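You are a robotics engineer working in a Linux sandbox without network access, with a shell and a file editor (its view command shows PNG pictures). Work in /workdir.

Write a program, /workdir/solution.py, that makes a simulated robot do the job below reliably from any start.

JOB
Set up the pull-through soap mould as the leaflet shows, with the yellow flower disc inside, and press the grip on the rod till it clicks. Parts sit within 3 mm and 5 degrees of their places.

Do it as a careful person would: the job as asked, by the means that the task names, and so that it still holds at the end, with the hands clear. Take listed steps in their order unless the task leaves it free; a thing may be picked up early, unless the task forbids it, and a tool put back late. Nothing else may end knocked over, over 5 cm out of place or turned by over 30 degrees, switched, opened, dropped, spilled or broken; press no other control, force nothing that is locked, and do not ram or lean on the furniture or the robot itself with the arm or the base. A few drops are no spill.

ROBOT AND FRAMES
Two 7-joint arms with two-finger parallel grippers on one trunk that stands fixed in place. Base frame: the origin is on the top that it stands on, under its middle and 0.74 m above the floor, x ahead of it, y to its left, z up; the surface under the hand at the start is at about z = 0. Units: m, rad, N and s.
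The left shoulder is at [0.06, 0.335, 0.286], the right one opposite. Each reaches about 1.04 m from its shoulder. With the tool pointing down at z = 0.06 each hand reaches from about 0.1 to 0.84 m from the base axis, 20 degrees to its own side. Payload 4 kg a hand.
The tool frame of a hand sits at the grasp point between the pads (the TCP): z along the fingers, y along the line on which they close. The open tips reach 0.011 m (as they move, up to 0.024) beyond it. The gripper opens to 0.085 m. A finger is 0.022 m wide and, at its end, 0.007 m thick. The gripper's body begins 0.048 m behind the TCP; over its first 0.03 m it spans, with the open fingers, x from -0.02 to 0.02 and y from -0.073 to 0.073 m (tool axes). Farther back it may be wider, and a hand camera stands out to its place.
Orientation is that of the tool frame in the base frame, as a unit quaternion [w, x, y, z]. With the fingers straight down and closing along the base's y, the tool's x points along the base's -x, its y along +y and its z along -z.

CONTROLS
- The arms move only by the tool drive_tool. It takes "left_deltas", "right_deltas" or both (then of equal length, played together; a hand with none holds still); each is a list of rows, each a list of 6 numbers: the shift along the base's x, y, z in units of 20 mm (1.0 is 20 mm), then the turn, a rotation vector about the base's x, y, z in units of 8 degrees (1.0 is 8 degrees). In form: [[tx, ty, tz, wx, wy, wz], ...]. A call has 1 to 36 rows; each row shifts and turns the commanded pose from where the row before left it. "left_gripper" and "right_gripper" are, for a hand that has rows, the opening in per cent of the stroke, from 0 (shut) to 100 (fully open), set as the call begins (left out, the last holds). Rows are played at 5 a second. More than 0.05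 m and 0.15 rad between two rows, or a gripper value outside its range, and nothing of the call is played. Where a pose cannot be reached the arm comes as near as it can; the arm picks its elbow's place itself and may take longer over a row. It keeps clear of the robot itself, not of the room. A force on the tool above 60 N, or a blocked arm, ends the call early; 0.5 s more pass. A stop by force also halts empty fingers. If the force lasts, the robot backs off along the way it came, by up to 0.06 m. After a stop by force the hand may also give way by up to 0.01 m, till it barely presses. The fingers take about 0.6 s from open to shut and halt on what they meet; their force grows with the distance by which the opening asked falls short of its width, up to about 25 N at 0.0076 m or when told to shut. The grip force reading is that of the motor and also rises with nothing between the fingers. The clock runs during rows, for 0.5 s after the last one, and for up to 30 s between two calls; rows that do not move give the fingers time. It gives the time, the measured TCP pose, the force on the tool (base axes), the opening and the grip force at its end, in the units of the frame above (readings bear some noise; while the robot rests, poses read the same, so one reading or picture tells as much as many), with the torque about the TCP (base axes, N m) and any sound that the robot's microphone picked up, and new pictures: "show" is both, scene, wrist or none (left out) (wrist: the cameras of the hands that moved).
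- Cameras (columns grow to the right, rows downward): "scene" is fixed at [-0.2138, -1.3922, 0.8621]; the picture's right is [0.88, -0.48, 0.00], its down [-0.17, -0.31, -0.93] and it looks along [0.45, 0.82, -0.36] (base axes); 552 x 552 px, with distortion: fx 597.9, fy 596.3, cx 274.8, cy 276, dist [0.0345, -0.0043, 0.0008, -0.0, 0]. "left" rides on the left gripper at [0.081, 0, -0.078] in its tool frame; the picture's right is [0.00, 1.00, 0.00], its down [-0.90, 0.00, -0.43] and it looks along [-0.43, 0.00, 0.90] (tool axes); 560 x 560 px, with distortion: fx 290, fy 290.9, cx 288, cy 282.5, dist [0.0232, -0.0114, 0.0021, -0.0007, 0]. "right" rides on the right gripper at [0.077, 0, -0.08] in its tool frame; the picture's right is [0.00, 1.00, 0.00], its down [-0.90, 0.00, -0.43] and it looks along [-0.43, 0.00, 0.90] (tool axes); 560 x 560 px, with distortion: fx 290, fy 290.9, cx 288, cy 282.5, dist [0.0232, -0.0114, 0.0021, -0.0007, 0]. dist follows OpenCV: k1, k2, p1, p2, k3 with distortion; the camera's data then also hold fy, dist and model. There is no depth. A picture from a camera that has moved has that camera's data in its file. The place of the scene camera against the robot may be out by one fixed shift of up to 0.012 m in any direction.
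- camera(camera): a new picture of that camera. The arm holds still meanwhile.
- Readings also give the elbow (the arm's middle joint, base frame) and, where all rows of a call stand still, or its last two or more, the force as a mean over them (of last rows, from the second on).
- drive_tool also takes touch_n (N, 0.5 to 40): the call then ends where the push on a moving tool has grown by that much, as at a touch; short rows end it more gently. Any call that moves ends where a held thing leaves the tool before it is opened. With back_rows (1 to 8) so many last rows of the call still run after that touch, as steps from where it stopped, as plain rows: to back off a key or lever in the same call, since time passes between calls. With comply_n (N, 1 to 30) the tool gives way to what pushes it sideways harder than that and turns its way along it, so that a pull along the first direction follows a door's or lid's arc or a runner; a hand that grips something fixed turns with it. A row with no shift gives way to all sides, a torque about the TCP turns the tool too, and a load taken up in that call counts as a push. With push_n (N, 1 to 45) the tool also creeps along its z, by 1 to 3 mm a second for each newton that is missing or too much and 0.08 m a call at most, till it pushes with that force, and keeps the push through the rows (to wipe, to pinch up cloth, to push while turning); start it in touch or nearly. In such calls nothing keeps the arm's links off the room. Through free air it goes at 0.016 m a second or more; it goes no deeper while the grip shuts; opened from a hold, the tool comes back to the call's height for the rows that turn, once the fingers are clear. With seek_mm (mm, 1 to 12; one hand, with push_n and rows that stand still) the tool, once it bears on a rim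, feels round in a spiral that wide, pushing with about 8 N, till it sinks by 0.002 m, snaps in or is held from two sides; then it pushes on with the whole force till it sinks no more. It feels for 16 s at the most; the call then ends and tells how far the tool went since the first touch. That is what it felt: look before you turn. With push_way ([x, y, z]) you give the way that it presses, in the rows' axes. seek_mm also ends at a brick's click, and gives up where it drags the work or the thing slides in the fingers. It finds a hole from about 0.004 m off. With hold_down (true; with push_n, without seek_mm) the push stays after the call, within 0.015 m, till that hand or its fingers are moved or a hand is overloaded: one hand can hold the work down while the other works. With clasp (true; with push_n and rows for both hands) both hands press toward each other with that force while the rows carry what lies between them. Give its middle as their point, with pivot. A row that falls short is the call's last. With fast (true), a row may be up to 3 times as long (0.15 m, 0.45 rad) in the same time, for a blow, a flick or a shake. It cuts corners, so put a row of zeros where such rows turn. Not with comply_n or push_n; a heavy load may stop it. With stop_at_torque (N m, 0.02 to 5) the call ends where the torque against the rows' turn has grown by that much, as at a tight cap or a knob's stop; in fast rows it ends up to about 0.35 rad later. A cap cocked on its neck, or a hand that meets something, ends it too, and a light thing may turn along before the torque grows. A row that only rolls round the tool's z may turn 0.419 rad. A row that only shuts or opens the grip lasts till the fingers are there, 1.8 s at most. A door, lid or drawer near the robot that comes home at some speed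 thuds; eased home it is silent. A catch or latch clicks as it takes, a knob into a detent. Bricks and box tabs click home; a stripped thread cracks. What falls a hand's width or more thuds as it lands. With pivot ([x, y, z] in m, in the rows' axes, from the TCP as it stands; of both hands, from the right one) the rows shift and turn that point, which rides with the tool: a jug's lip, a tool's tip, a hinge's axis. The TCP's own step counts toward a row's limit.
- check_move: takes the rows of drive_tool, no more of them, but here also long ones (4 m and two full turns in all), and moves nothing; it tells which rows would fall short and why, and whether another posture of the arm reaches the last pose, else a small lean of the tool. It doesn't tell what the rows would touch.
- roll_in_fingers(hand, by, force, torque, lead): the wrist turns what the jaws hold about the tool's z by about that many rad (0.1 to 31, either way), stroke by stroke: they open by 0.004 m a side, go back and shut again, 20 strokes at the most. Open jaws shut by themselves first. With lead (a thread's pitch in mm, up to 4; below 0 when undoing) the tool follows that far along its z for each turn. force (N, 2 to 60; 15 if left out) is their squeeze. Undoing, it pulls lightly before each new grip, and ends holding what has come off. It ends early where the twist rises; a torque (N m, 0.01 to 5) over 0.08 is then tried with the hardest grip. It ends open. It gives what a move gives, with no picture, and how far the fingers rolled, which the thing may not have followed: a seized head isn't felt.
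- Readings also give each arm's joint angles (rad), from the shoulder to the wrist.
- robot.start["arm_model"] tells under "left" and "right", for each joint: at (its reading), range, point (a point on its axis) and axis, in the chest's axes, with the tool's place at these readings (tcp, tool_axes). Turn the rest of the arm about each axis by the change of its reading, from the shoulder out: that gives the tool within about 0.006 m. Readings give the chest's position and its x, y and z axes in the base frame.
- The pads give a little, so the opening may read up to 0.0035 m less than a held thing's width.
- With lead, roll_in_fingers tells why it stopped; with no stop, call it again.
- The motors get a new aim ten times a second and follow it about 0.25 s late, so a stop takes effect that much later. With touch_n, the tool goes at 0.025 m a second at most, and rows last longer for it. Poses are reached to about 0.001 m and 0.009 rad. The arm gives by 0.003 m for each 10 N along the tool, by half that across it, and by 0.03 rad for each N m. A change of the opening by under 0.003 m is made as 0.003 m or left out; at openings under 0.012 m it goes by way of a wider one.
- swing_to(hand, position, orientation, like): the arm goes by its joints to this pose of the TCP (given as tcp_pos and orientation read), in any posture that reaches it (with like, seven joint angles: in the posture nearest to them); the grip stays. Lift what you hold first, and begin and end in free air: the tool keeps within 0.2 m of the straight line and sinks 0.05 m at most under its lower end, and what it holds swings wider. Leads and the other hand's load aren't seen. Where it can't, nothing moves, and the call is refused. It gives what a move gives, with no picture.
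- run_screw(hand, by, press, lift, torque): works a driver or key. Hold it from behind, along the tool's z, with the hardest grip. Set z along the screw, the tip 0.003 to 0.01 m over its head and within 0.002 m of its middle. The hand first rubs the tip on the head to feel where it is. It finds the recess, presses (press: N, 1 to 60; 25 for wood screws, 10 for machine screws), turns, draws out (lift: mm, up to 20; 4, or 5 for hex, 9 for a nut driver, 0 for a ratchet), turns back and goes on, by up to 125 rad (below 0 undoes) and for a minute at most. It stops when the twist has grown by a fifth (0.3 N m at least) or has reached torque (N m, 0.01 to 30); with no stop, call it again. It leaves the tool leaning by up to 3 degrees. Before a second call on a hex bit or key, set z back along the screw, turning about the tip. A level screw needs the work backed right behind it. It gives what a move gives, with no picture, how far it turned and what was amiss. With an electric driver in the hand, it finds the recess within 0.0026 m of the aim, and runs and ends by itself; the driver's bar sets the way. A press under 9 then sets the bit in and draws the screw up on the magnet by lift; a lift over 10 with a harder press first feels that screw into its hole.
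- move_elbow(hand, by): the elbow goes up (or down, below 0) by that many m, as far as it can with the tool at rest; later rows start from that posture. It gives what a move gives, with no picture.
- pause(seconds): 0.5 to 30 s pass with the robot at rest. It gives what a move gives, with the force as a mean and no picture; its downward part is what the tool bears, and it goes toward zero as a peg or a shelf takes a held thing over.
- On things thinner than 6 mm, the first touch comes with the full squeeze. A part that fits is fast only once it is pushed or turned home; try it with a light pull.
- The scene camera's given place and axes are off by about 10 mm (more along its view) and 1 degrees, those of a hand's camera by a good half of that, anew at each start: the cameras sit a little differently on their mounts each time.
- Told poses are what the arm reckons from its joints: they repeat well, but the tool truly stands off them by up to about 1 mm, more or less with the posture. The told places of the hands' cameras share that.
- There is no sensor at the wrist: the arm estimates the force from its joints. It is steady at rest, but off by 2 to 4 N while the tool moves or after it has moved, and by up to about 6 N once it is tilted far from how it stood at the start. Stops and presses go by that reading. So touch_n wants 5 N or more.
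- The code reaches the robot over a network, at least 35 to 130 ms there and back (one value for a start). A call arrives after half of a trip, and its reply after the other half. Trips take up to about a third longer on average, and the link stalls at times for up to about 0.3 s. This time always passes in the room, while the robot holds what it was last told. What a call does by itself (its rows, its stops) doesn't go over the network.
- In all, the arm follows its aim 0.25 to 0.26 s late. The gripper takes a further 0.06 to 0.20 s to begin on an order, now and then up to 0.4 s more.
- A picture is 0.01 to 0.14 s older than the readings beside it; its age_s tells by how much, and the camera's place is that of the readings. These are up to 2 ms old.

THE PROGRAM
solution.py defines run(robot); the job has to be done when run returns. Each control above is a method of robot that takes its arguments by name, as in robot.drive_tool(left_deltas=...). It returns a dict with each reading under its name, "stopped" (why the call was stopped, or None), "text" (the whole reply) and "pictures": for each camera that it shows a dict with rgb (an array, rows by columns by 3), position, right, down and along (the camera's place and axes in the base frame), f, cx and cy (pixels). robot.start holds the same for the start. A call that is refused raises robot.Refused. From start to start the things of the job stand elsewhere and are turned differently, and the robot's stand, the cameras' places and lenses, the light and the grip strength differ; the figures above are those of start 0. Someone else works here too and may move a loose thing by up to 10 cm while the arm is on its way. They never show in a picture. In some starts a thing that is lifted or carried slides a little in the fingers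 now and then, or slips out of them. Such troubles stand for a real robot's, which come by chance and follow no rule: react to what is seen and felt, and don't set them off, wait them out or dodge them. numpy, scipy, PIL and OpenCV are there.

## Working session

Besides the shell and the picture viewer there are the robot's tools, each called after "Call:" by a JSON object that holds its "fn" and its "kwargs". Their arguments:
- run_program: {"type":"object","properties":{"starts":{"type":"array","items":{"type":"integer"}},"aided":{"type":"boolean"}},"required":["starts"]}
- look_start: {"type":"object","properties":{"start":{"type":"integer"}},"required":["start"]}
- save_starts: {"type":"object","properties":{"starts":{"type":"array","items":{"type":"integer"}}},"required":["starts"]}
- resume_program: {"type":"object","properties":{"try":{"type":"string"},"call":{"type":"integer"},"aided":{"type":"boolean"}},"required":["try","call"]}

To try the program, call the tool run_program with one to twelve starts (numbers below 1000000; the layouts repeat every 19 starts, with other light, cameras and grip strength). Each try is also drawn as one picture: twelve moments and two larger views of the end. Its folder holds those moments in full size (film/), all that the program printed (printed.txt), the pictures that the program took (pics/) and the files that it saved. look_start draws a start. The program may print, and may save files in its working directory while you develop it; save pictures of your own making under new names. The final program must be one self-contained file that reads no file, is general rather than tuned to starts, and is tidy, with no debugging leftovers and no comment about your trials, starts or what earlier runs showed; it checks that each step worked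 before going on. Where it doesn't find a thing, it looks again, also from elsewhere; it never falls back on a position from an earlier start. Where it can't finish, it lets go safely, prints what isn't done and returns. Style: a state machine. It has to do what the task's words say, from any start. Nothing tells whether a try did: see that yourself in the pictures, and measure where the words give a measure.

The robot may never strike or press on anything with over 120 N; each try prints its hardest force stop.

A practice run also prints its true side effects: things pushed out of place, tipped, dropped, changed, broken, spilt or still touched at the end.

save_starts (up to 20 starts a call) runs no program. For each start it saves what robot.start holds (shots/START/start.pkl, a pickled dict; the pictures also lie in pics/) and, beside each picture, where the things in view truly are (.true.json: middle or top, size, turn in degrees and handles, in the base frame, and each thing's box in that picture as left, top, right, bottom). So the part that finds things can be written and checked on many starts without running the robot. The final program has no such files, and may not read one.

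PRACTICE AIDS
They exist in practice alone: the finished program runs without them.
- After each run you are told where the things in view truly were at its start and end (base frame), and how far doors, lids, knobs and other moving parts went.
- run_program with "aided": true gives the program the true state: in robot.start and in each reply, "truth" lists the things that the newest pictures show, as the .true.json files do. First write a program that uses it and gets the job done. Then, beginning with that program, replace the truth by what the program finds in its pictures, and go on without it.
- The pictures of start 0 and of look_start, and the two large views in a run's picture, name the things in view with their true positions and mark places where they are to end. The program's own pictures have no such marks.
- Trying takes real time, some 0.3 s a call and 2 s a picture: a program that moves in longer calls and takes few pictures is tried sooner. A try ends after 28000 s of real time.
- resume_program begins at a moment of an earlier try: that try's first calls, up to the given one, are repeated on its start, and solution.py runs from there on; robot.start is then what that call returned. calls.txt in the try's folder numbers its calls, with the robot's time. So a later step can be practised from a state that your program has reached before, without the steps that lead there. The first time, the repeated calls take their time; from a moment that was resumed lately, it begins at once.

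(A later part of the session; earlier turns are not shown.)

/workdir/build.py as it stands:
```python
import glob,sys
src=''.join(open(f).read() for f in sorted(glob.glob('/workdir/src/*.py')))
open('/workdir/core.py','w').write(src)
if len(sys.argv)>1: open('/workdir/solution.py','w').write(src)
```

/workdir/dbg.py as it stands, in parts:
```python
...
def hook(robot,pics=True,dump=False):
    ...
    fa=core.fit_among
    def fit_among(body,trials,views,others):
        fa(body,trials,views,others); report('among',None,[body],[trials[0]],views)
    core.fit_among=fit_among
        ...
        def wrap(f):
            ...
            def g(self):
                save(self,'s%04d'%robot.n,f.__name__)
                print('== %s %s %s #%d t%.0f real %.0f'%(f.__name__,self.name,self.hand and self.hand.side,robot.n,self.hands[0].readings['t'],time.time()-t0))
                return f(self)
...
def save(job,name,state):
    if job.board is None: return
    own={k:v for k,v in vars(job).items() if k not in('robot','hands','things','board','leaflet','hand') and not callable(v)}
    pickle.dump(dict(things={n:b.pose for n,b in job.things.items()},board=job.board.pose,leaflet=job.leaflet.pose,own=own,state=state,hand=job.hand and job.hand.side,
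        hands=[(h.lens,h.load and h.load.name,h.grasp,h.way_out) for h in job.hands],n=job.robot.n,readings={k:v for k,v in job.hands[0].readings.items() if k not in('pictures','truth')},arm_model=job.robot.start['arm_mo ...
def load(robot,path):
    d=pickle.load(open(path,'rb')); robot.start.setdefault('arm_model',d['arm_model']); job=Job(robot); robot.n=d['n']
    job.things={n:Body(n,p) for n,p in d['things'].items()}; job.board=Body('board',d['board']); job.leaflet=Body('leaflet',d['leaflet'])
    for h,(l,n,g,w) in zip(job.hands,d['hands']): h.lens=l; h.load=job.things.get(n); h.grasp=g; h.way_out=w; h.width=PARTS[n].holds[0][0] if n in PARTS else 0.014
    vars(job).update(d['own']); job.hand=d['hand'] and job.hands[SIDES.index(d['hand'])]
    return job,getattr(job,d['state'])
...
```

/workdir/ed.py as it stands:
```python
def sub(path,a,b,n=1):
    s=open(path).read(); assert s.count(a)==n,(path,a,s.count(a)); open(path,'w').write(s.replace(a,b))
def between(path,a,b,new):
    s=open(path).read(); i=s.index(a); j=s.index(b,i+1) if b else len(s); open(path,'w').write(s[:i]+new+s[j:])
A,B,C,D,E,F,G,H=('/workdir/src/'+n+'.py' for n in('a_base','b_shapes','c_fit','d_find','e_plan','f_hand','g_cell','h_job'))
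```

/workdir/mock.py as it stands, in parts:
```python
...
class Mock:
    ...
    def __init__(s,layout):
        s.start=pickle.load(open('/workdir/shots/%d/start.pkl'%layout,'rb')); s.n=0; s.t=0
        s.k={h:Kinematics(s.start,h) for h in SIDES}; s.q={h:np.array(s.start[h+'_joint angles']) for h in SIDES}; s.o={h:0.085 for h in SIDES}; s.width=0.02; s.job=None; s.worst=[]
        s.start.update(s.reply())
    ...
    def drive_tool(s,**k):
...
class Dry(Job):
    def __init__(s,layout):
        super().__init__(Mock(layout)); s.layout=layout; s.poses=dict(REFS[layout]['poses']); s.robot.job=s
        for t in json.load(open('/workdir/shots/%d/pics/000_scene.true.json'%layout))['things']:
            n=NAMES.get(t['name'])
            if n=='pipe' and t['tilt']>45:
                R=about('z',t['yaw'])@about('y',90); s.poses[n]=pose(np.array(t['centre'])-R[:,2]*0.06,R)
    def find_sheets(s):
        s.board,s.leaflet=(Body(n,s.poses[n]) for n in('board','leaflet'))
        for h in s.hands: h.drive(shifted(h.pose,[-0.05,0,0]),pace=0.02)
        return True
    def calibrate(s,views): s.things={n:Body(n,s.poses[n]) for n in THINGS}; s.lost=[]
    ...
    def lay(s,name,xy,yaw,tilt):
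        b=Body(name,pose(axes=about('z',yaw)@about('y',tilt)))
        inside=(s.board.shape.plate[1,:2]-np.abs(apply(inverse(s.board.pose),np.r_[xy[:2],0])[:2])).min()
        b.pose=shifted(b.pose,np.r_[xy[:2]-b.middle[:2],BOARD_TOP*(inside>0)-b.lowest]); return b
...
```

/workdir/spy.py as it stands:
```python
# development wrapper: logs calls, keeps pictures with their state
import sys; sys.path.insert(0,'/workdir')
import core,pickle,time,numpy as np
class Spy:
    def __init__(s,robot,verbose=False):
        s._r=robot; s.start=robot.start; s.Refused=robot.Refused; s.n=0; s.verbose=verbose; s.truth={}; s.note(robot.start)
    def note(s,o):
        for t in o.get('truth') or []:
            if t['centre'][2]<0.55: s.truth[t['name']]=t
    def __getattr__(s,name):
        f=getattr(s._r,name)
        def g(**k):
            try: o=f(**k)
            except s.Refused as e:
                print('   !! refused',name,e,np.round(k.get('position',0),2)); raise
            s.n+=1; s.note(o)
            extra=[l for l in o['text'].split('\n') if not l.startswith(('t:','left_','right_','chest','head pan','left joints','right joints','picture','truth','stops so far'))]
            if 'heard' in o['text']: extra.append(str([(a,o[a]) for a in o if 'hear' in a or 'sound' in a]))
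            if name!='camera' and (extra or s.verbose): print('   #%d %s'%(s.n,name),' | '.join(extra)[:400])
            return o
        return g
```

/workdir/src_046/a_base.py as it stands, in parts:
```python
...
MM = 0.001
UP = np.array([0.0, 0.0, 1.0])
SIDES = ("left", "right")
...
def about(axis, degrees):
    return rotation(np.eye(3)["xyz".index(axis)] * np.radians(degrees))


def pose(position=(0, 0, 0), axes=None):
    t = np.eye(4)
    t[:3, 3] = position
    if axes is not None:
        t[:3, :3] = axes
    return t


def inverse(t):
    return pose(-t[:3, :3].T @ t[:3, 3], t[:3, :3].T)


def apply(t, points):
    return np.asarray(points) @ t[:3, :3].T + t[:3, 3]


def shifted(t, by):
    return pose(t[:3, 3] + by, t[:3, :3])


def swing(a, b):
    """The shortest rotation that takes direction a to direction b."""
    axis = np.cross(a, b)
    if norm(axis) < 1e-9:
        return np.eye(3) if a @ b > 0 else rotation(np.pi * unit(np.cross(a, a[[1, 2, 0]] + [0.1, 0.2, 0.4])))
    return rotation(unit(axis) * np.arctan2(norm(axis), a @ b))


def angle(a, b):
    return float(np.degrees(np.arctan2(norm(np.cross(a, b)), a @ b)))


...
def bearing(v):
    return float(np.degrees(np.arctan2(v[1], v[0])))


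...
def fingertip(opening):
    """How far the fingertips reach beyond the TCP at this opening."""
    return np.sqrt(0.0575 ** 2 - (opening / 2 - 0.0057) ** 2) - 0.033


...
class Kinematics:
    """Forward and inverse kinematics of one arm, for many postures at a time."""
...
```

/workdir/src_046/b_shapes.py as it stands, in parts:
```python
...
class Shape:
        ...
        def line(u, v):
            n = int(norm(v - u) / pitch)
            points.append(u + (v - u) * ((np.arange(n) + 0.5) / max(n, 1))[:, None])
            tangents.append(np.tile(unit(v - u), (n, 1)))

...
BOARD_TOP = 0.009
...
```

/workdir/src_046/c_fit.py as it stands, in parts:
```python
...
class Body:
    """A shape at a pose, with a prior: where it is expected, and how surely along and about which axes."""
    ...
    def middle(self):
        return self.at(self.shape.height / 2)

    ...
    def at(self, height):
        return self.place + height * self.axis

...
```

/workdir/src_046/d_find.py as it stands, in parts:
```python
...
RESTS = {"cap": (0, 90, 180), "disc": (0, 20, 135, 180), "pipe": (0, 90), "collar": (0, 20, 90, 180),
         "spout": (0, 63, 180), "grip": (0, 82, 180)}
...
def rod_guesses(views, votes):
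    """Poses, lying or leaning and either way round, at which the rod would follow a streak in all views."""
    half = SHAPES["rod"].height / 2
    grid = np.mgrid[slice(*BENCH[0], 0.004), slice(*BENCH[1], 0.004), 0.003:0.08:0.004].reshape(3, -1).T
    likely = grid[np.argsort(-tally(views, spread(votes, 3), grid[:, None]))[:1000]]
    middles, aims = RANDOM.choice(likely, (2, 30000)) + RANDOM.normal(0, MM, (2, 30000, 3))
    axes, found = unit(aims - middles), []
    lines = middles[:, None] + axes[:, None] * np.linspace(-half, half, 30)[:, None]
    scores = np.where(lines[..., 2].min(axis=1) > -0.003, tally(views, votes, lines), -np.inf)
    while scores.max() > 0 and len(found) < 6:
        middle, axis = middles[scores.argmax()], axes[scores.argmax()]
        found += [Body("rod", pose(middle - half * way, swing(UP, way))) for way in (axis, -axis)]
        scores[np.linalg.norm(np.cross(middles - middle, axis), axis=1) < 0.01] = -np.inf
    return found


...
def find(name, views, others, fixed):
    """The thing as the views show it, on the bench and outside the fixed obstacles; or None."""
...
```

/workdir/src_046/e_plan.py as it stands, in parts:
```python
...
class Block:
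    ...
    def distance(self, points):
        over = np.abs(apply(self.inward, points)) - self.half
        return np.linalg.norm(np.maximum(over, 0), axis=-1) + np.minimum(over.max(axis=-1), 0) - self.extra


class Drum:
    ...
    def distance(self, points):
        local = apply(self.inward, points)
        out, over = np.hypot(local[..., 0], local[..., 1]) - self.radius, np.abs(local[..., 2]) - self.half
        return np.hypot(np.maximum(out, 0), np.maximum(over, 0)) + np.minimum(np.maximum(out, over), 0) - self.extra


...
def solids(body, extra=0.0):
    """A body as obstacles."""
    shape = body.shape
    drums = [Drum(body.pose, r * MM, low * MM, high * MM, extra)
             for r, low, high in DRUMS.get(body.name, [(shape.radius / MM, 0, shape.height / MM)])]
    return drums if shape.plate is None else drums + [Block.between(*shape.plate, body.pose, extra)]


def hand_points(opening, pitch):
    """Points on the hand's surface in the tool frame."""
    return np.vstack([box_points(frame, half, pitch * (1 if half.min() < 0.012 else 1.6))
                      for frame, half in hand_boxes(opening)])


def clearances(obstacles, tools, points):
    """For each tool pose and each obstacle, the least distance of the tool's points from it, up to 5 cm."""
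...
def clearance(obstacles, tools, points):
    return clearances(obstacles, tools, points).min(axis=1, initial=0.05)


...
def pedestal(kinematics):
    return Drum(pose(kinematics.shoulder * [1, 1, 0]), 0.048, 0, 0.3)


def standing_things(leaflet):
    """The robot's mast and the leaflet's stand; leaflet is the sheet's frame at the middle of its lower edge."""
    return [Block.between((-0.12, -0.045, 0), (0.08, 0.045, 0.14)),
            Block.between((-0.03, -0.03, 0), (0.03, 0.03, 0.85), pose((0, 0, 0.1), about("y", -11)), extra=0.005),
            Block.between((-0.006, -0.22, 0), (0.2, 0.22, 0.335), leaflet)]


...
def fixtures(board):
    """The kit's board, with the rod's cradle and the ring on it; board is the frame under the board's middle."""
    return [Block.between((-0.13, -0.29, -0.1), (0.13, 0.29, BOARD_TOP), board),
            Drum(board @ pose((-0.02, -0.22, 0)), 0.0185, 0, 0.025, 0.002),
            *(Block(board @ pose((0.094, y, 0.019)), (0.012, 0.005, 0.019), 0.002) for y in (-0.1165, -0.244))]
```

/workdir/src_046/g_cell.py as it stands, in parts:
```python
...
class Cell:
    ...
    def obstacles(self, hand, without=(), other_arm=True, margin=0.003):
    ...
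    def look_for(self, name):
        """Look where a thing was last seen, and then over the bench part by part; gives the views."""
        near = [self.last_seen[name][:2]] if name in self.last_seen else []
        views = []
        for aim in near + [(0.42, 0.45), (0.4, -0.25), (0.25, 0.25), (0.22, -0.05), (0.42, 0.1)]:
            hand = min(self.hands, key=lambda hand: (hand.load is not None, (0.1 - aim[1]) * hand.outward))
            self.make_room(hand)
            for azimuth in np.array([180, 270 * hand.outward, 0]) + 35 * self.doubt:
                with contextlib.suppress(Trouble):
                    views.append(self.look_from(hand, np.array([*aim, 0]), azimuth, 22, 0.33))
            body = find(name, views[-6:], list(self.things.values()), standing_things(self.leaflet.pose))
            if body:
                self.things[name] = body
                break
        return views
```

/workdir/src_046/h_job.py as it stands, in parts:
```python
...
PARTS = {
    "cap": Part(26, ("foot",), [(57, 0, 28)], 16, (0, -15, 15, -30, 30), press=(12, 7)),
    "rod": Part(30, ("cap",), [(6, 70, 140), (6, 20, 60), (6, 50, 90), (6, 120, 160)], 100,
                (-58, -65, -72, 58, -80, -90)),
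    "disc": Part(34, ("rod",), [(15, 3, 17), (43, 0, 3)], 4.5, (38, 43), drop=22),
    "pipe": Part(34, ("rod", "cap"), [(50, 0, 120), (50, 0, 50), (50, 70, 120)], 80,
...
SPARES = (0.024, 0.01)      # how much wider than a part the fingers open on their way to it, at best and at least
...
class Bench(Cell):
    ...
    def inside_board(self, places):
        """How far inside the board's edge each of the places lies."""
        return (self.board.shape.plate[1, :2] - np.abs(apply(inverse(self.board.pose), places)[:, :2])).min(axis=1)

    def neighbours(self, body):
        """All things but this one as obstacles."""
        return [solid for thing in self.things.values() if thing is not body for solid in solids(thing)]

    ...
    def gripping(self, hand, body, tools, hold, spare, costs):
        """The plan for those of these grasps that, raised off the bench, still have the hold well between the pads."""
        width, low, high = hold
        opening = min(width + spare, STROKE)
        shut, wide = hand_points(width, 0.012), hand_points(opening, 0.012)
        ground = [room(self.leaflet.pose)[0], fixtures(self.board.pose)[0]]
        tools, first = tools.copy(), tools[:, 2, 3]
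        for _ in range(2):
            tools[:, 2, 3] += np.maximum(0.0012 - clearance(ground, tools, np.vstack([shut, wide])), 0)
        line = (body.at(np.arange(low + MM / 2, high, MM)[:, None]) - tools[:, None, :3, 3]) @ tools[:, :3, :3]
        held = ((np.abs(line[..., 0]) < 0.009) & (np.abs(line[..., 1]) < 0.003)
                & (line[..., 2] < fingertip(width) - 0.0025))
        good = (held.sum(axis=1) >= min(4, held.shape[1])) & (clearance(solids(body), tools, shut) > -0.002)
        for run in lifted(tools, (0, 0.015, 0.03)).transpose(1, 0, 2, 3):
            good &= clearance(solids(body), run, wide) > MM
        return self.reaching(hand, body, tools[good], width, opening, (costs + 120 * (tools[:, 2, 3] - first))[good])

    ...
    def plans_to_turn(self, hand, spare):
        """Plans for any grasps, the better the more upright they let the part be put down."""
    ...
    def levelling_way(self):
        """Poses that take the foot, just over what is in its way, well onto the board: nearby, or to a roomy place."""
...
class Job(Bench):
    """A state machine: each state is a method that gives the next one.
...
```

```bash
cd /workdir && cat mock.py | head -90; cat t31.py; cat fuzz.py; sed -n 1,200p src/b_shapes.py | grep -n "rod\|foot\|LEAFLET\|BOARD_TOP\|def " | head -50; grep -n "def hand_boxes" -B3 -A25 src/*.py; grep -n "def fingertip" -A6 src/*.py;  grep -n "def leaning" -A6 src/*.py
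```

```text
# kinematic stand-in for the robot: exercises the planning without pictures
import sys; sys.path.insert(0,'/workdir')
import core,pickle,json,time,functools
from core import *
from dv import NAMES
np.set_printoptions(suppress=True,linewidth=200,precision=3)
class Mock:
    class Refused(Exception): pass
    def __init__(s,layout):
        s.start=pickle.load(open('/workdir/shots/%d/start.pkl'%layout,'rb')); s.n=0; s.t=0
        s.k={h:Kinematics(s.start,h) for h in SIDES}; s.q={h:np.array(s.start[h+'_joint angles']) for h in SIDES}; s.o={h:0.085 for h in SIDES}; s.width=0.02; s.job=None; s.worst=[]
        s.start.update(s.reply())
    def tool(s,h): return s.k[h].forward(s.q[h][None])[0][0]
    def reply(s,stopped=None):
        d={'stopped':stopped,'text':'','t':s.t}; s.n+=1
        for h in SIDES:
            t=s.tool(h); d[h+'_tcp_pos']=t[:3,3]; d[h+'_orientation']=np.roll(Rotation.from_matrix(t[:3,:3]).as_quat(),1); d[h+'_joint angles']=s.q[h]; d[h+'_opening']=s.o[h]; d[h+'_force']=np.zeros(3); d[h+'_torque']=np.zeros(3)
        return d
    def swing_to(s,hand,position,orientation,like):
        s.t+=1.5+np.abs(s.q[hand]-like).max(); s.q[hand]=np.array(like); return s.reply()
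    def pause(s,seconds): s.t+=seconds; return s.reply()
    def drive_tool(s,**k):
        for h in SIDES:
            if h+'_deltas' not in k: continue
            t=s.tool(h)
            if h+'_gripper' in k: s.o[h]=k[h+'_gripper']*0.00085 or s.width
            for r in k[h+'_deltas']:
                t=pose(t[:3,3]+np.array(r[:3])*0.02,rotation(np.radians(8*np.array(r[3:])))@t[:3,:3]); q,ok=s.k[h].follow(s.q[h][None],t[None]); s.q[h]=q[0]; s.t+=0.2
                if not ok[0] or s.k[h].slack(q[0])<0: print('   !! out of range',h,q[0]); break
        s.t+=0.6
        return s.reply()
REFS={int(r['path'].split('start')[1].split('/')[0])%19:r for r in pickle.load(open('/workdir/refs.pkl','rb'))}
def fake_among(body,trials,views,others): body.pose=trials[0]; body.support=1
core.fit_among=fake_among
class Dry(Job):
    def __init__(s,layout):
        super().__init__(Mock(layout)); s.layout=layout; s.poses=dict(REFS[layout]['poses']); s.robot.job=s
        for t in json.load(open('/workdir/shots/%d/pics/000_scene.true.json'%layout))['things']:
            n=NAMES.get(t['name'])
            if n=='pipe' and t['tilt']>45:
                R=about('z',t['yaw'])@about('y',90); s.poses[n]=pose(np.array(t['centre'])-R[:,2]*0.06,R)
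    def find_sheets(s):
        s.board,s.leaflet=(Body(n,s.poses[n]) for n in('board','leaflet'))
        for h in s.hands: h.drive(shifted(h.pose,[-0.05,0,0]),pace=0.02)
        return True
    def calibrate(s,views): s.things={n:Body(n,s.poses[n]) for n in THINGS}; s.lost=[]
    def look(s,hand): return None
    def refit(s,bodies,views,*a):
        for b in bodies: b.support=1
    def review(s,*a): pass
    def approach(s,body,groups):
        r=super().approach(body,groups); s.robot.width=r[0].width; return r
    def take(s,body,groups):
        try: return super().take(body,groups)
        finally: s.robot.width=0
    def forget(s,name):
        if name in s.things: s.poses[name]=s.things[name].pose
        super().forget(name)
    def look_for(s,name):
        b=Body(name,s.poses[name]); t=b.tilt; rests=0
        rest={'disc':0 if t<80 else 135 if t<160 else 180,'collar':0 if t<78 else 90 if t<110 else 180,'cap':0 if t<60 else 90 if t<115 else 180,'spout':0 if t<12 else 63 if t<130 else 180,'grip':0 if t<30 else 82 if t<140 else 180}.get(name,90)
        s.things[name]=s.lay(name,b.middle,bearing(b.axis),rest); print('   settled',name,round(t),'->',rest,b.middle); return []
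    def lay(s,name,xy,yaw,tilt):
        b=Body(name,pose(axes=about('z',yaw)@about('y',tilt)))
        inside=(s.board.shape.plate[1,:2]-np.abs(apply(inverse(s.board.pose),np.r_[xy[:2],0])[:2])).min()
        b.pose=shifted(b.pose,np.r_[xy[:2]-b.middle[:2],BOARD_TOP*(inside>0)-b.lowest]); return b
_path=Space.path
def checked_path(self,start,options):
    r=_path(self,start,options)
    if r:
        q=np.vstack([np.linspace(a,b,30) for a,b in zip(r[1],r[1][1:])]); m=self.rooms(q); k=m.min(axis=0).argmin()
        if m.min()<0.0: print('tight %.0f mm obstacle %d/%d at %d/%d'%(m.min()*1000,k%(len(self.obstacles)+2),len(self.obstacles),m[:,k].argmin(),len(q)))
    return r
Space.path=checked_path
def timed(job,verbose=True):
    log=[]
    for st in 'orient level_foot fetch carry aim seat press inspect recover finish give_up set_aside'.split():
        if not hasattr(job,st): continue
        def wrap(f):
            @functools.wraps(f)
            def g():
                t=time.process_time(); n=job.robot.n
                try: return f()
                finally: log.append('%s/%s/%s %.0fs'%(f.__name__,job.name,job.hand and job.hand.side[0],time.process_time()-t))
            return g
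        setattr(job,st,wrap(getattr(job,st)))
    return log
def one(layout):
    import io
    out=io.StringIO()
from mock import *
def setup():
    j=Dry(1); j.find_sheets(); j.calibrate(None)
    f=j.foot; f.pose=shifted(f.pose,[0.014,-0.002,0]); j.stack=['cap']; j.things['cap'].pose=f.pose@pose(UP*0.026)
    head=np.array([0.160,-0.076,0.064]); ax=unit(np.array([-0.014,-0.084,0.003])-head)
    j.things['rod'].pose=pose(head,swing(UP,ax)); j.name='rod'
    j.park(j.hands[1]); j.park(j.hands[0]); j.hand=j.hands[1]; return j
if __name__=='__main__':
  j=setup(); body=j.things['rod']
  for spare,planner in itertools.product(SPARES,(j.plans_to_seat,j.plans_to_turn)):
    for hand in j.hands:
        for p in planner(hand,spare):
            if not p.options: continue
            o=sorted(p.options,key=lambda o:o.cost); j.make_room(hand,o); hand.set_fingers(p.opening)
            sp=j.space(hand); r=sp.rooms(np.array([k.posture for k in o[:500]])); t0=time.time()
            way=sp.path(hand.posture,o)
            print(spare,planner.__name__,hand.side,len(o),'cost %.1f'%o[0].cost,'free',(r.min(axis=1)>-0.002).sum(),'best room %.3f'%r.min(axis=1).max(),'worst obst',np.bincount(r.argmin(axis=1)).argmax(),r.shape[1],'way',way is not None,'%.0fs'%(time.time()-t0),p.runs[o[0].index][-1][:3,3],p.runs[o[0].index][-1][:3,2])
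from mock import *
import io,traceback
def case(seed):
    rng=np.random.default_rng(seed); out=io.StringIO(); k=rng.choice([0.5,1,3]); res='';
    with contextlib.redirect_stdout(out):
        job=Dry(seed%19); r=job.robot; log=timed(job)
        sw,dr,rf,lf,rv=r.swing_to,r.drive_tool,job.refit,job.look_for,job.review
        def slip(side):
            h=job.hands[SIDES.index(side)]
            return h.load and rng.random()<0.02*k
        def swing_to(**a):
            if r.n>3000: raise RuntimeError('endless')
            u=rng.random()
            if u<0.05*k: raise r.Refused('no way')
            if u>1-0.004*k: return r.reply('stopped: force')
            o=sw(**a)
            if slip(a['hand']): o['stopped']='the held thing left the tool'; r.o[a['hand']]=0
            return o
        def drive_tool(**a):
            if r.n>3000: raise RuntimeError('endless')
            side='left' if 'left_deltas' in a else 'right'; u=rng.random()
            if u<0.002*k: raise r.Refused('bad')
            if u>1-0.004*k: return r.reply('stopped: force')
            if 'touch_n' in a and rng.random()<0.03*k: return r.reply('the force changed by as much as was asked')
            o=dr(**a)
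            if job.name=='grip' and 'grip' in job.stack and len(a[side+'_deltas'])==1: o['heard']='snap'
            if slip(side): o['stopped']='the held thing left the tool'; r.o[side]=0
            return o
        def refit(bodies,views,*a):
            for b in bodies: b.support=1 if rng.random()>0.02*k else 0.05
        def look_for(name):
            if rng.random()<0.15*k: return []
            if name=='foot':
                job.things[name]=Body(name,lined_up(Body(name,job.poses[name]),[*job.poses[name][:2,3],BOARD_TOP],UP)); return []
            p=job.poses[name]
            if 'foot' in job.things and norm((Body(name,p).middle-job.foot.place)[:2])<0.12: job.poses[name]=REFS[job.layout]['poses'][name]
            return lf(name)
        def review(views,names):
            for n in names:
                if n in job.things and rng.random()<0.005*k: job.forget(n)
        r.swing_to,r.drive_tool,job.refit,job.look_for,job.review=swing_to,drive_tool,refit,look_for,review
        def among(body,trials,views,others): body.pose=trials[0]; body.support=1 if rng.random()>0.02*k else 0.05
        core.fit_among=among
        t=time.process_time()
        try: job.run()
        except Exception: res='CRASH '+' | '.join(traceback.format_exc().split('\n')[-9:])
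    lines=[l for l in out.getvalue().split('\n') if l and not l.startswith(('   ','tight'))]
    return '%d k%.1f troubles %d calls %d cpu %.0f: %s %s'%(seed,k,len(lines)-1,r.n,time.process_time()-t,lines[-1][:70] if 'set up' in lines[-1] else lines[-3:],res)
if __name__=='__main__':
    from multiprocessing import Pool
    for o in Pool(2).imap(case,range(int(sys.argv[1]),int(sys.argv[2]))): print(o,flush=True)
7:def box_entry(origin, rays, half):
17:    def __init__(self, *outlines, plate=None):
25:    def surface(self, pitch, spokes, inset=0.0):
36:    def hit(self, origin, rays):
57:    def edges(self, eye, pitch):
61:        def line(u, v):
77:            for u, v in itertools.combinations(np.array(list(itertools.product(*self.plate.T))), 2):
88:    "foot": Shape([(0, 24), (42.3, 25), (42.3, 37), (30.6, 37), (29.5, 25), (0, 25)],
91:    "rod": Shape([(0, 0), (7.8, 0), (8, 4), (3, 4), (3, 183.7), (1.7, 186), (0, 186)]),
103:BOARD_TOP = 0.009
104:LEAFLET_SLOPE = 35.5
108:    "foot": ((0.36, -0.23), (0.65, -0.6), 0.05, (3, 6)),
src/a_base.py-103-    return np.sqrt(0.0575 ** 2 - (opening / 2 - 0.0057) ** 2) - 0.033
src/a_base.py-104-
src/a_base.py-105-
src/a_base.py:106:def hand_boxes(opening):
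src/a_base.py-107-    """The hand as boxes (pose in the tool frame, half sizes); the two pads come first."""
src/a_base.py-108-    def box(centre, half):
src/a_base.py-109-        return pose(centre), np.array(half)
src/a_base.py-110-
src/a_base.py-111-    def bar(a, b, width, thickness):
src/a_base.py-112-        a, b = np.array(a), np.array(b)
src/a_base.py-113-        return pose((a + b) / 2, swing(UP, unit(b - a))), np.array([width, thickness, norm(b - a) / 2])
src/a_base.py-114-
src/a_base.py-115-    w, tip = opening / 2, fingertip(opening)
src/a_base.py-116-    knuckle = np.arctan2(-0.0061, 0.0315) + 0.8 * (1 - opening / STROKE)
src/a_base.py-117-    y, z = 0.0306 + 0.032 * np.cos(knuckle), -0.0835 + 0.032 * np.sin(knuckle)
src/a_base.py-118-    boxes = [box((0, s * (w + 0.00375), tip - 0.019), (0.011, 0.00375, 0.019)) for s in (1, -1)]
src/a_base.py-119-    for s in (1, -1):
src/a_base.py-120-        boxes += [box((0, s * (w + 0.0105), tip - 0.032), (0.009, 0.0035, 0.017)),
src/a_base.py-121-                  box((0, s * (w + 0.0165), tip - 0.048), (0.0135, 0.0145, 0.009)),
src/a_base.py-122-                  bar((0, s * 0.0132, -0.0775), (0, s * (w + 0.0075), tip - 0.041), 0.0195, 0.006),
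src/a_base.py-123-                  bar((0, s * y, z - 0.005), (0, s * (w + 0.0255), tip - 0.047), 0.012, 0.0065),
src/a_base.py-124-                  bar((0, s * 0.0306, -0.0835), (0, s * y, z), 0.012, 0.007)]
src/a_base.py-125-    return boxes + [box((0, 0, -0.059), (0.014, 0.022, 0.011)),
src/a_base.py-126-                    box((0, 0, -0.083), (0.016, 0.04, 0.015)),
src/a_base.py-127-                    box((0, 0, -0.121), (0.0375, 0.0375, 0.024)),
src/a_base.py-128-                    box((-0.041, 0, -0.1), (0.011, 0.018, 0.017)),
src/a_base.py-129-                    (pose((0.075, 0, -0.094), about("y", -25.5)), np.array([0.014, 0.02, 0.014])),
src/a_base.py-130-                    bar((0.08, 0, -0.095), (0.035, 0, -0.12), 0.006, 0.006),
src/a_base.py-131-                    box((0.05, 0, -0.153), (0.022, 0.046, 0.014))]
src/a_base.py:101:def fingertip(opening):
src/a_base.py-102-    """How far the fingertips reach beyond the TCP at this opening."""
src/a_base.py-103-    return np.sqrt(0.0575 ** 2 - (opening / 2 - 0.0057) ** 2) - 0.033
src/a_base.py-104-
src/a_base.py-105-
src/a_base.py-106-def hand_boxes(opening):
src/a_base.py-107-    """The hand as boxes (pose in the tool frame, half sizes); the two pads come first."""
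src/a_base.py:87:def leaning(azimuth, lean):
src/a_base.py-88-    """Tool axes with the camera toward azimuth and the hand leaning that way."""
src/a_base.py-89-    return about("z", azimuth) @ about("y", lean) @ np.diag([1.0, -1.0, -1.0])
src/a_base.py-90-
src/a_base.py-91-
src/a_base.py-92-# ----------------------------------------------------------------------------
src/a_base.py-93-# The robot's shape and kinematics
--
src/h_job.py:89:def leanings(place):
src/h_job.py-90-    """Poses of the rod with its head there, upright at first, and then leaning as far as the pipe lets it."""
src/h_job.py-91-    return [pose(place, about("z", azimuth) @ about("y", 2 * step))
src/h_job.py-92-            for step in range(5) for azimuth in np.linspace(0, 360, max(5 * step, 1), endpoint=False)]
src/h_job.py-93-
src/h_job.py-94-
src/h_job.py-95-# ----------------------------------------------------------------------------
```

```bash
cd /workdir && export OMP_NUM_THREADS=1 && ls runs/047_start134/pics | grep png | tail -12 | tr '\n' ' '; python3 - <<'EOF'
import glob,cv2,numpy as np
L=sorted(glob.glob('/workdir/runs/047_start134/pics/*.png'))[-6:]
ims=[cv2.imread(p) for p in L]
cv2.imwrite('/tmp/v.png',np.vstack([np.hstack(ims[:3]),np.hstack(ims[3:])]))
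EOF
```

```text
331_right.png 335_right.png 338_right.png 345_right.png 350_right.png 353_right.png 360_right.png 364_right.png 367_right.png 374_right.png 376_right.png 380_right.png 
```

View /tmp/v.png

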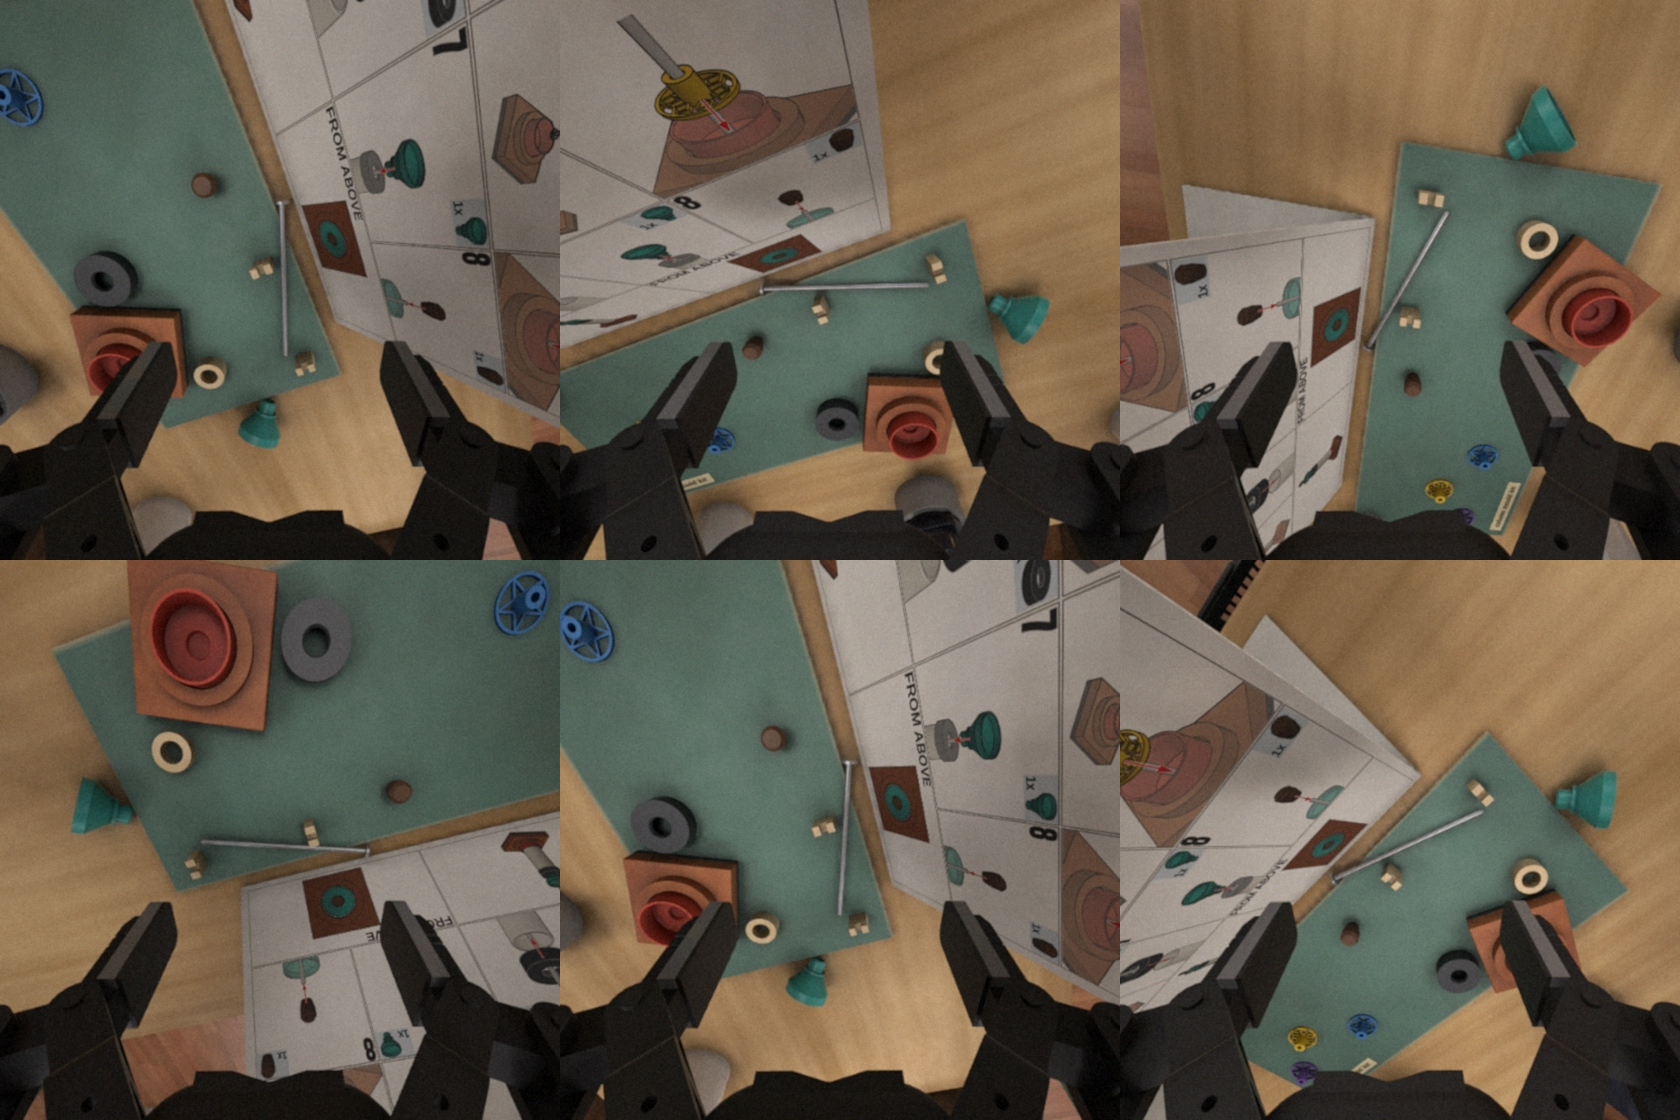

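```bash
cd /workdir && export OMP_NUM_THREADS=1 OPENBLAS_NUM_THREADS=1 && sed -i 's/def fit_among(body,trials,views,others):/def fit_among(body,trials,views,others,**k):/; s/fa(body,trials,views,others);/fa(body,trials,views,others,**k);/' dbg.py && sed -i 's/def fake_among(body,trials,views,others)/def fake_among(body,trials,views,others,**k)/' mock.py && sed -i 's/def among(body,trials,views,others)/def among(body,trials,views,others,**k)/' fuzz.py && cat > t35.py <<'EOF'
from mock import *
import dbg
def state(path,layout):
    d=pickle.load(open(path,'rb')); j=Dry(layout); r=j.robot
    r.start['arm_model']=d['arm_model']; r.start.update({k:v for k,v in d['readings'].items()})
    r.k={h:Kinematics(r.start,h) for h in SIDES}; r.q={h:np.array(d['readings'][h+'_joint angles']) for h in SIDES}; r.o={h:d['readings'][h+'_opening'] for h in SIDES}
    Job.__init__(j,r)
    j.things={n:Body(n,p) for n,p in d['things'].items()}; j.board=Body('board',d['board']); j.leaflet=Body('leaflet',d['leaflet'])
    for h,(l,n,g,w) in zip(j.hands,d['hands']): h.lens=l; h.load=j.things.get(n); h.grasp=g; h.way_out=w
    vars(j).update(d['own']); j.hand=d['hand'] and j.hands[SIDES.index(d['hand'])]; j.poses={n:b.pose for n,b in j.things.items()}|{'board':d['board'],'leaflet':d['leaflet']}
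    return j
if __name__=='__main__':
  for n in (236,246,257):
    j=state('runs/047_start134/s%04d.pkl'%n,1); b=j.things['rod']; print(b.place,b.at(0.186),j.leaflet.place,j.board.place)
    for spare,planner in itertools.product(SPARES,(j.plans_to_seat,j.plans_to_turn)):
      for hand in j.hands:
        print(spare,planner.__name__,hand.side,[(len(p.runs),len(p.options)) for p in planner(hand,spare)])
EOF
python3 t35.py
```

```text
Traceback (most recent call last):
  File "/workdir/t35.py", line 14, in <module>
    j=state('runs/047_start134/s%04d.pkl'%n,1); b=j.things['rod']; print(b.place,b.at(0.186),j.leaflet.place,j.board.place)
                                                  ~~~~~~~~^^^^^^^
KeyError: 'rod'
```

```bash
cd /workdir && export OMP_NUM_THREADS=1 OPENBLAS_NUM_THREADS=1 && python3 - <<'EOF'
import pickle,glob
for p in sorted(glob.glob('/workdir/runs/047_start134/s02*.pkl')):
    d=pickle.load(open(p,'rb')); print(p[-9:],d['state'],'rod' in d['things'],d['things']['rod'][:3,2:].T.round(3).tolist() if 'rod' in d['things'] else '')
EOF
```

```text
s0202.pkl inspect True [[0.022, -1.0, 0.004], [0.379, 0.054, 0.032]]
s0208.pkl fetch True [[0.022, -1.0, 0.004], [0.379, 0.054, 0.032]]
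s0224.pkl carry True [[0.023, -1.0, 0.001], [0.378, 0.052, 0.103]]
s0226.pkl recover False 
s0230.pkl search False 
s0236.pkl recover False 
s0240.pkl search False 
s0246.pkl recover False 
s0250.pkl search False 
s0257.pkl recover False 
s0261.pkl search False 
s0269.pkl recover False 
s0273.pkl search False 
s0281.pkl recover False 
s0285.pkl search False 
s0294.pkl recover False 
s0298.pkl search False 
```

```bash
cd /workdir && export OMP_NUM_THREADS=1 OPENBLAS_NUM_THREADS=1 && cat > t36.py <<'EOF'
from t35 import *
j=state('runs/047_start134/s0236.pkl',1); j.lost=[]
ax=np.array([-0.326,-0.945,0]); b=j.things['rod']=Body('rod',pose(np.array([0.392,-0.007,0.012])-0.093*ax,swing(UP,ax)))
print(b.place,b.at(0.186),j.leaflet.place,j.board.place)
for spare,planner in itertools.product(SPARES,(j.plans_to_seat,j.plans_to_turn)):
  for hand in j.hands:
    print(spare,planner.__name__,hand.side,[(len(p.runs),len(p.options)) for p in planner(hand,spare)])
hand=j.hands[1]
for p in j.plans_to_turn(hand,0.01):
    if not len(p.runs): continue
    pts=np.vstack([hand_points(p.opening,0.012),hand_points(p.width,0.012)]); ob=j.obstacles(hand,[b],other_arm=False,margin=MM/2)
    c=np.min([clearances(ob,p.runs[:,k],pts) for k in range(3)],axis=0)
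    for r,cc in zip(p.runs[:,-1],c): print(apply(inverse(b.pose),r[:3,3])[2].round(3),r[:3,2],r[:3,0],(cc.min()*1000).round(1),cc.argmin())
EOF
python3 t36.py
```

```text
[0.422 0.081 0.012] [ 0.362 -0.095  0.012] [0.429 0.137 0.   ] [ 0.282  0.136 -0.   ]
0.024 plans_to_seat left []
0.024 plans_to_seat right []
0.024 plans_to_turn left [(0, 0), (0, 0), (0, 0), (0, 0), (0, 0), (0, 0), (0, 0), (0, 0)]
0.024 plans_to_turn right [(0, 0), (0, 0), (0, 0), (0, 0), (0, 0), (0, 0), (0, 0), (0, 0)]
0.01 plans_to_seat left []
0.01 plans_to_seat right []
0.01 plans_to_turn left [(0, 0), (0, 0), (0, 0), (0, 0), (0, 0), (0, 0), (0, 0), (0, 0)]
0.01 plans_to_turn right [(0, 0), (0, 0), (0, 0), (0, 0), (0, 0), (0, 0), (0, 0), (0, 0)]
```

```bash
cd /workdir && export OMP_NUM_THREADS=1 OPENBLAS_NUM_THREADS=1 && python3 - <<'EOF'
from ed import *
sub(H,'''                & (line[..., 2] < fingertip(width) - 0.0025))''','''                & (line[..., 2] < fingertip(width) - (0.0003 if body.name == "rod" else 0.0025)))''',1)
sub(G,'''            body = find(name, views[-6:], list(self.things.values()), standing_things(self.leaflet.pose))
''','''            body = views and find(name, views[-6:], list(self.things.values()), standing_things(self.leaflet.pose))
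''',1)
EOF
python3 build.py && python3 t36.py | head -9; cat > t37.py <<'EOF'
from mock import *
import io
def sample(seed,name):
    rng=np.random.default_rng(seed); j=Dry(seed%19); j.find_sheets(); j.calibrate(None); f=j.foot
    if f.tilt>1: f.pose=j.levelling_way()[-1]
    j.stack=list(PARTS)[:list(PARTS).index(name)]; j.name=name
    for n in j.stack: j.things[n].pose=f.pose@pose(UP*PARTS[n].seat)
    home=j.things.pop(name).middle
    ob=fixtures(j.board.pose)[1:]+standing_things(j.leaflet.pose)+j.neighbours(None)+[pedestal(h.kinematics) for h in j.hands]
    while 1:
        xy=(home+(f.place-home)*rng.random())[:2]+rng.normal(0,0.08,2); yaw=rng.uniform(0,360)
        b=j.lay(name,xy,yaw,90 if name=='rod' else rng.choice(RESTS[name]))
        if name=='rod':
            best=None
            for t in np.arange(84,96,0.2):
                c=Body(name,pose(axes=about('z',yaw)@about('y',t))); c.pose=shifted(c.pose,np.r_[xy-c.middle[:2],0])
                h=np.r_[0.002,np.linspace(0.004,0.186,30)]; p=c.at(h[:,None]); r=np.where(h<0.003,0.008,0.003)
                up=(np.where(j.inside_board(p)>0,BOARD_TOP,0)+r-p[:,2]).max(); c.pose=shifted(c.pose,UP*up)
                if best is None or c.middle[2]<best.middle[2]: best=c
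            b=best
        b.pose=shifted(b.pose,UP*rng.normal(0,0.0005))
        if xy[0]>0.05 and clearance(ob,b.pose[None],b.shape.skin)[0]>-0.001: break
    j.things[name]=b; return j,b
def case(a):
    seed,name=a; j,b=sample(seed,name)
    for spare,planner in itertools.product(SPARES,(j.plans_to_seat,j.plans_to_turn,j.plans_by_ends)):
        for hand in j.hands:
            if any(p.options for p in planner(hand,spare)): return planner.__name__[6:]
    near=min((o.distance(apply(b.pose,b.shape.skin)).min(),n) for n,o in [('fix',o) for o in fixtures(j.board.pose)[1:]]+list(zip(('mast','pole','leaflet'),standing_things(j.leaflet.pose)))+[(t.name,o) for t in j.things.values() if t is not b for o in solids(t)])
    return 'NONE %d %s tilt %.0f near %s %.0f'%(seed,b.middle,b.tilt,near[1],near[0]*1000)
if __name__=='__main__':
    from multiprocessing import Pool
    for name in sys.argv[2:]:
        R=Pool(2).map(case,[(s,name) for s in range(int(sys.argv[1]))])
        print(name,collections.Counter(r.split()[0] for r in R)); print('\n'.join('   '+r for r in R if r[0]=='N'),flush=True)
EOF
time python3 t37.py 80 rod
```

```text
[0.422 0.081 0.012] [ 0.362 -0.095  0.012] [0.429 0.137 0.   ] [ 0.282  0.136 -0.   ]
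0.024 plans_to_seat left [(1, 16), (1, 15)]
0.024 plans_to_seat right [(1, 14)]
0.024 plans_to_turn left [(2, 30), (2, 30), (6, 0), (6, 0), (2, 0), (2, 0), (2, 34), (2, 34)]
0.024 plans_to_turn right [(2, 28), (2, 28), (6, 0), (6, 0), (2, 0), (2, 0), (2, 28), (2, 28)]
0.01 plans_to_seat left [(1, 15)]
0.01 plans_to_seat right [(1, 14)]
0.01 plans_to_turn left [(2, 30), (2, 30), (4, 26), (6, 26), (2, 0), (2, 0), (2, 34), (2, 34)]
0.01 plans_to_turn right [(2, 28), (2, 28), (4, 28), (6, 28), (2, 0), (2, 0), (2, 28), (2, 28)]
rod Counter({'to_seat': 44, 'to_turn': 33, 'NONE': 3})
   NONE 0 [ 0.29  -0.101  0.015] tilt 92 near spout 8
   NONE 34 [ 0.203 -0.074  0.014] tilt 92 near fix -0
   NONE 77 [0.192 0.073 0.013] tilt 90 near foot 7
real	0m25.368s
user	0m46.106s
sys	0m1.714s
```

```bash
cd /workdir && export OMP_NUM_THREADS=1 OPENBLAS_NUM_THREADS=1 && time timeout 550 python3 t37.py 100 cap disc pipe collar spout grip
```

```text
cap Counter({'to_turn': 66, 'to_seat': 32, 'NONE': 2})
   NONE 11 [0.492 0.317 0.028] tilt 90 near leaflet 2
   NONE 24 [ 0.358 -0.099  0.037] tilt 90 near spout 4
disc Counter({'to_turn': 53, 'to_seat': 44, 'NONE': 3})
   NONE 5 [0.301 0.311 0.018] tilt 0 near wheel -1
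   NONE 18 [ 0.36  -0.005  0.017] tilt 0 near spout 8
   NONE 61 [0.237 0.151 0.017] tilt 0 near star -1
pipe Counter({'to_seat': 100})

collar Counter({'to_seat': 64, 'to_turn': 36})

spout Counter({'to_seat': 71, 'to_turn': 29})

grip Counter({'to_turn': 55, 'to_seat': 37, 'NONE': 5, 'by_ends': 3})
   NONE 5 [0.199 0.069 0.013] tilt 180 near foot 5
   NONE 13 [0.246 0.183 0.021] tilt 180 near foot -0
   NONE 62 [0.192 0.    0.012] tilt 180 near foot 27
   NONE 89 [0.271 0.222 0.022] tilt 180 near star -0
   NONE 90 [0.452 0.22  0.013] tilt 180 near leaflet 16
real	2m57.105s
user	5m24.238s
sys	0m8.963s
```

```bash
cd /workdir && export OMP_NUM_THREADS=1 OPENBLAS_NUM_THREADS=1 && python3 - <<'EOF'
from ed import *
sub(D,'''        found += [Body("rod", pose(middle - half * way, swing(UP, way))) for way in (axis, -axis)]
''','''        found += [Body("rod", pose(middle - half * way, about("z", bearing(way)) @ about("y", angle(way, UP))))
                  for way in (axis, -axis)]
''',1)
EOF
python3 build.py; sed -n 28,37p runs/047_start134/calls.txt; sed -n 86,90p src/b_shapes.py
cat > solution.py <<'EOF'
import numpy as np
def run(robot):
    def show(tag,o):
        print(tag,np.round(o['left_tcp_pos'],4),'F',np.round(o['left_force'],1),'T',np.round(o['left_torque'],2),'open',o['left_opening'],'gf',o['left_gripper_force'],o['stopped'],o.get('heard'))
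    show('start',robot.start); print(robot.start['left_orientation'])
    for i in range(4):
        show('up',robot.drive_tool(left_deltas=[[0,0,0.25,0,0,0]]*2,show='wrist'))
    for i in range(8):
        o=robot.drive_tool(left_deltas=[[0.04,0.28,0,0,0,0]]*3,show='wrist'); show('side',o)
        if o['stopped']: break
EOF
```

```text
28 85.2 s camera
29 87.0 s drive_tool
30 87.1 s camera
31 88.0 s drive_tool
32 89.4 s drive_tool
33 91.1 s drive_tool
34 93.8 s drive_tool
35 95.0 s drive_tool
36 95.9 s drive_tool
37 98.1 s drive_tool
DISC = Shape([(3.4, 0), (7.5, 0), (7.5, 17), (3.4, 17)], [(19.2, 0), (21.5, 0), (21.5, 3), (19.2, 3)])
SHAPES = {
    "foot": Shape([(0, 24), (42.3, 25), (42.3, 37), (30.6, 37), (29.5, 25), (0, 25)],
                  plate=[(-55, -55, 3), (55, 55, 25)]),
    "cap": Shape([(0, 0), (28.4, 0), (28.5, 28), (26.6, 28), (25.5, 7), (8.6, 7), (8.6, 3.5), (0, 3.5)]),
```

Call:
{"fn": "resume_program", "kwargs": {"try": "047_start134", "call": 32}}

```text
start 134: the program ran to its end; ended at 104 s after 12 calls; force stops 0; side effects: none; picture: runs/048_start134/film.png
truly, at the start (base frame, m): column mould foot middle [0.17, -0.073, 0.027], turned 91.0 degrees; mould end cap middle [0.357, 0.213, 0.023], turned 165.0 degrees; pull rod middle [0.38, -0.039, 0.032], turned 1.0 degrees; flower pattern disc middle [0.282, 0.321, 0.018], turned 2.0 degrees; mould pipe middle [0.382, 0.419, 0.069], turned 94.0 degrees; guide collar middle [0.21, 0.027, 0.018], turned -94.0 degrees; pouring spout middle [0.302, -0.174, 0.019], turned 50.0 degrees; rod grip middle [0.361, 0.118, 0.022], turned -176.0 degrees; leaflet middle [0.53, 0.135, 0.133], turned -90.0 degrees; column mould kit board middle [0.282, 0.137, 0.018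], turned -89.0 degrees; star pattern disc middle [0.235, 0.239, 0.018], turned -89.0 degrees; wheel pattern disc middle [0.232, 0.383, 0.018], turned -89.0 degrees
truly, at the end (base frame, m): column mould foot middle [0.164, -0.084, 0.026], turned 88.0 degrees; mould end cap middle [0.357, 0.213, 0.023], turned 165.0 degrees; pull rod middle [0.38, -0.039, 0.032], turned 1.0 degrees; flower pattern disc middle [0.282, 0.321, 0.018], turned 2.0 degrees; guide collar middle [0.21, 0.027, 0.018], turned -94.0 degrees; pouring spout middle [0.302, -0.174, 0.019], turned 50.0 degrees; rod grip middle [0.361, 0.118, 0.022], turned -176.0 degrees; column mould kit board middle [0.282, 0.137, 0.018], turned -89.0 degrees; star pattern disc middle [0.235, 0.239, 0.018], turned -89.0 degrees; leaflet middle [0.53, 0.135, 0.133], turned -90.0 degrees; wheel pattern disc middle [0.232, 0.383, 0.018], turned -89.0 degrees
start [ 0.16   -0.1068  0.0588] F [-0.3  1.9  0.1] T [-0.22 -0.15  0.05] open 0.0144 gf 23.9 None None
[0.002, 0.993, -0.12, 0.018]
up [ 0.1593 -0.1069  0.0668] F [-1.6  0.3 -8.7] T [-0.46 -0.11 -0.01] open 0.0148 gf 23.8 None None
up [ 0.159  -0.1076  0.0799] F [-1.5  0.2 -7.3] T [-0.32 -0.17  0.  ] open 0.0152 gf 23.9 None None
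up [ 0.1596 -0.107   0.089 ] F [-0.3  0.9 -7.9] T [-0.42  0.03  0.01] open 0.0156 gf 24.2 None None
up [ 0.1598 -0.1077  0.0996] F [-0.5  0.7 -1.5] T [-0.17 -0.25  0.08] open 0.0 gf 17.3 stopped in row 2 (left hand): the held thing left the tool; the commanded pose is now the measured one None
side [ 0.1618 -0.0912  0.0995] F [-0.9 -0.1 -0.9] T [-0.24 -0.31 -0.11] open 0.0 gf 17.7 None None
side [ 0.1645 -0.0739  0.1   ] F [0.4 0.8 0. ] T [-0.28  0.03 -0.14] open 0.0 gf 17.7 None None
side [ 0.1674 -0.0571  0.0996] F [-0.7  0.1 -1. ] T [-0.27 -0.28  0.16] open 0.0 gf 17.9 None None
side [ 0.1689 -0.0407  0.0993] F [-0.6  0.5 -0.8] T [-0.16 -0.23  0.1 ] open 0.0 gf 17.2 None None
side [ 0.1719 -0.0235  0.0999] F [-0.6 -0.6 -0.6] T [-0.09 -0.23  0.06] open 0.0 gf 17.9 None None
side [ 0.1738 -0.0072  0.0994] F [-0.8 -0.7  0.1] T [-0.09 -0.14  0.08] open 0.0 gf 17.3 None None
side [0.1766 0.01   0.0998] F [-1.   0.6 -1.2] T [-0.2  -0.05 -0.05] open 0.0 gf 17.4 None None
side [0.1791 0.0271 0.0999] F [-0.9 -1.7 -0.5] T [ 0.01 -0.13 -0.11] open 0.0 gf 18.1 None None
```

```bash
cd /workdir && cp final_046.py solution.py
```

```text
(no output)
```

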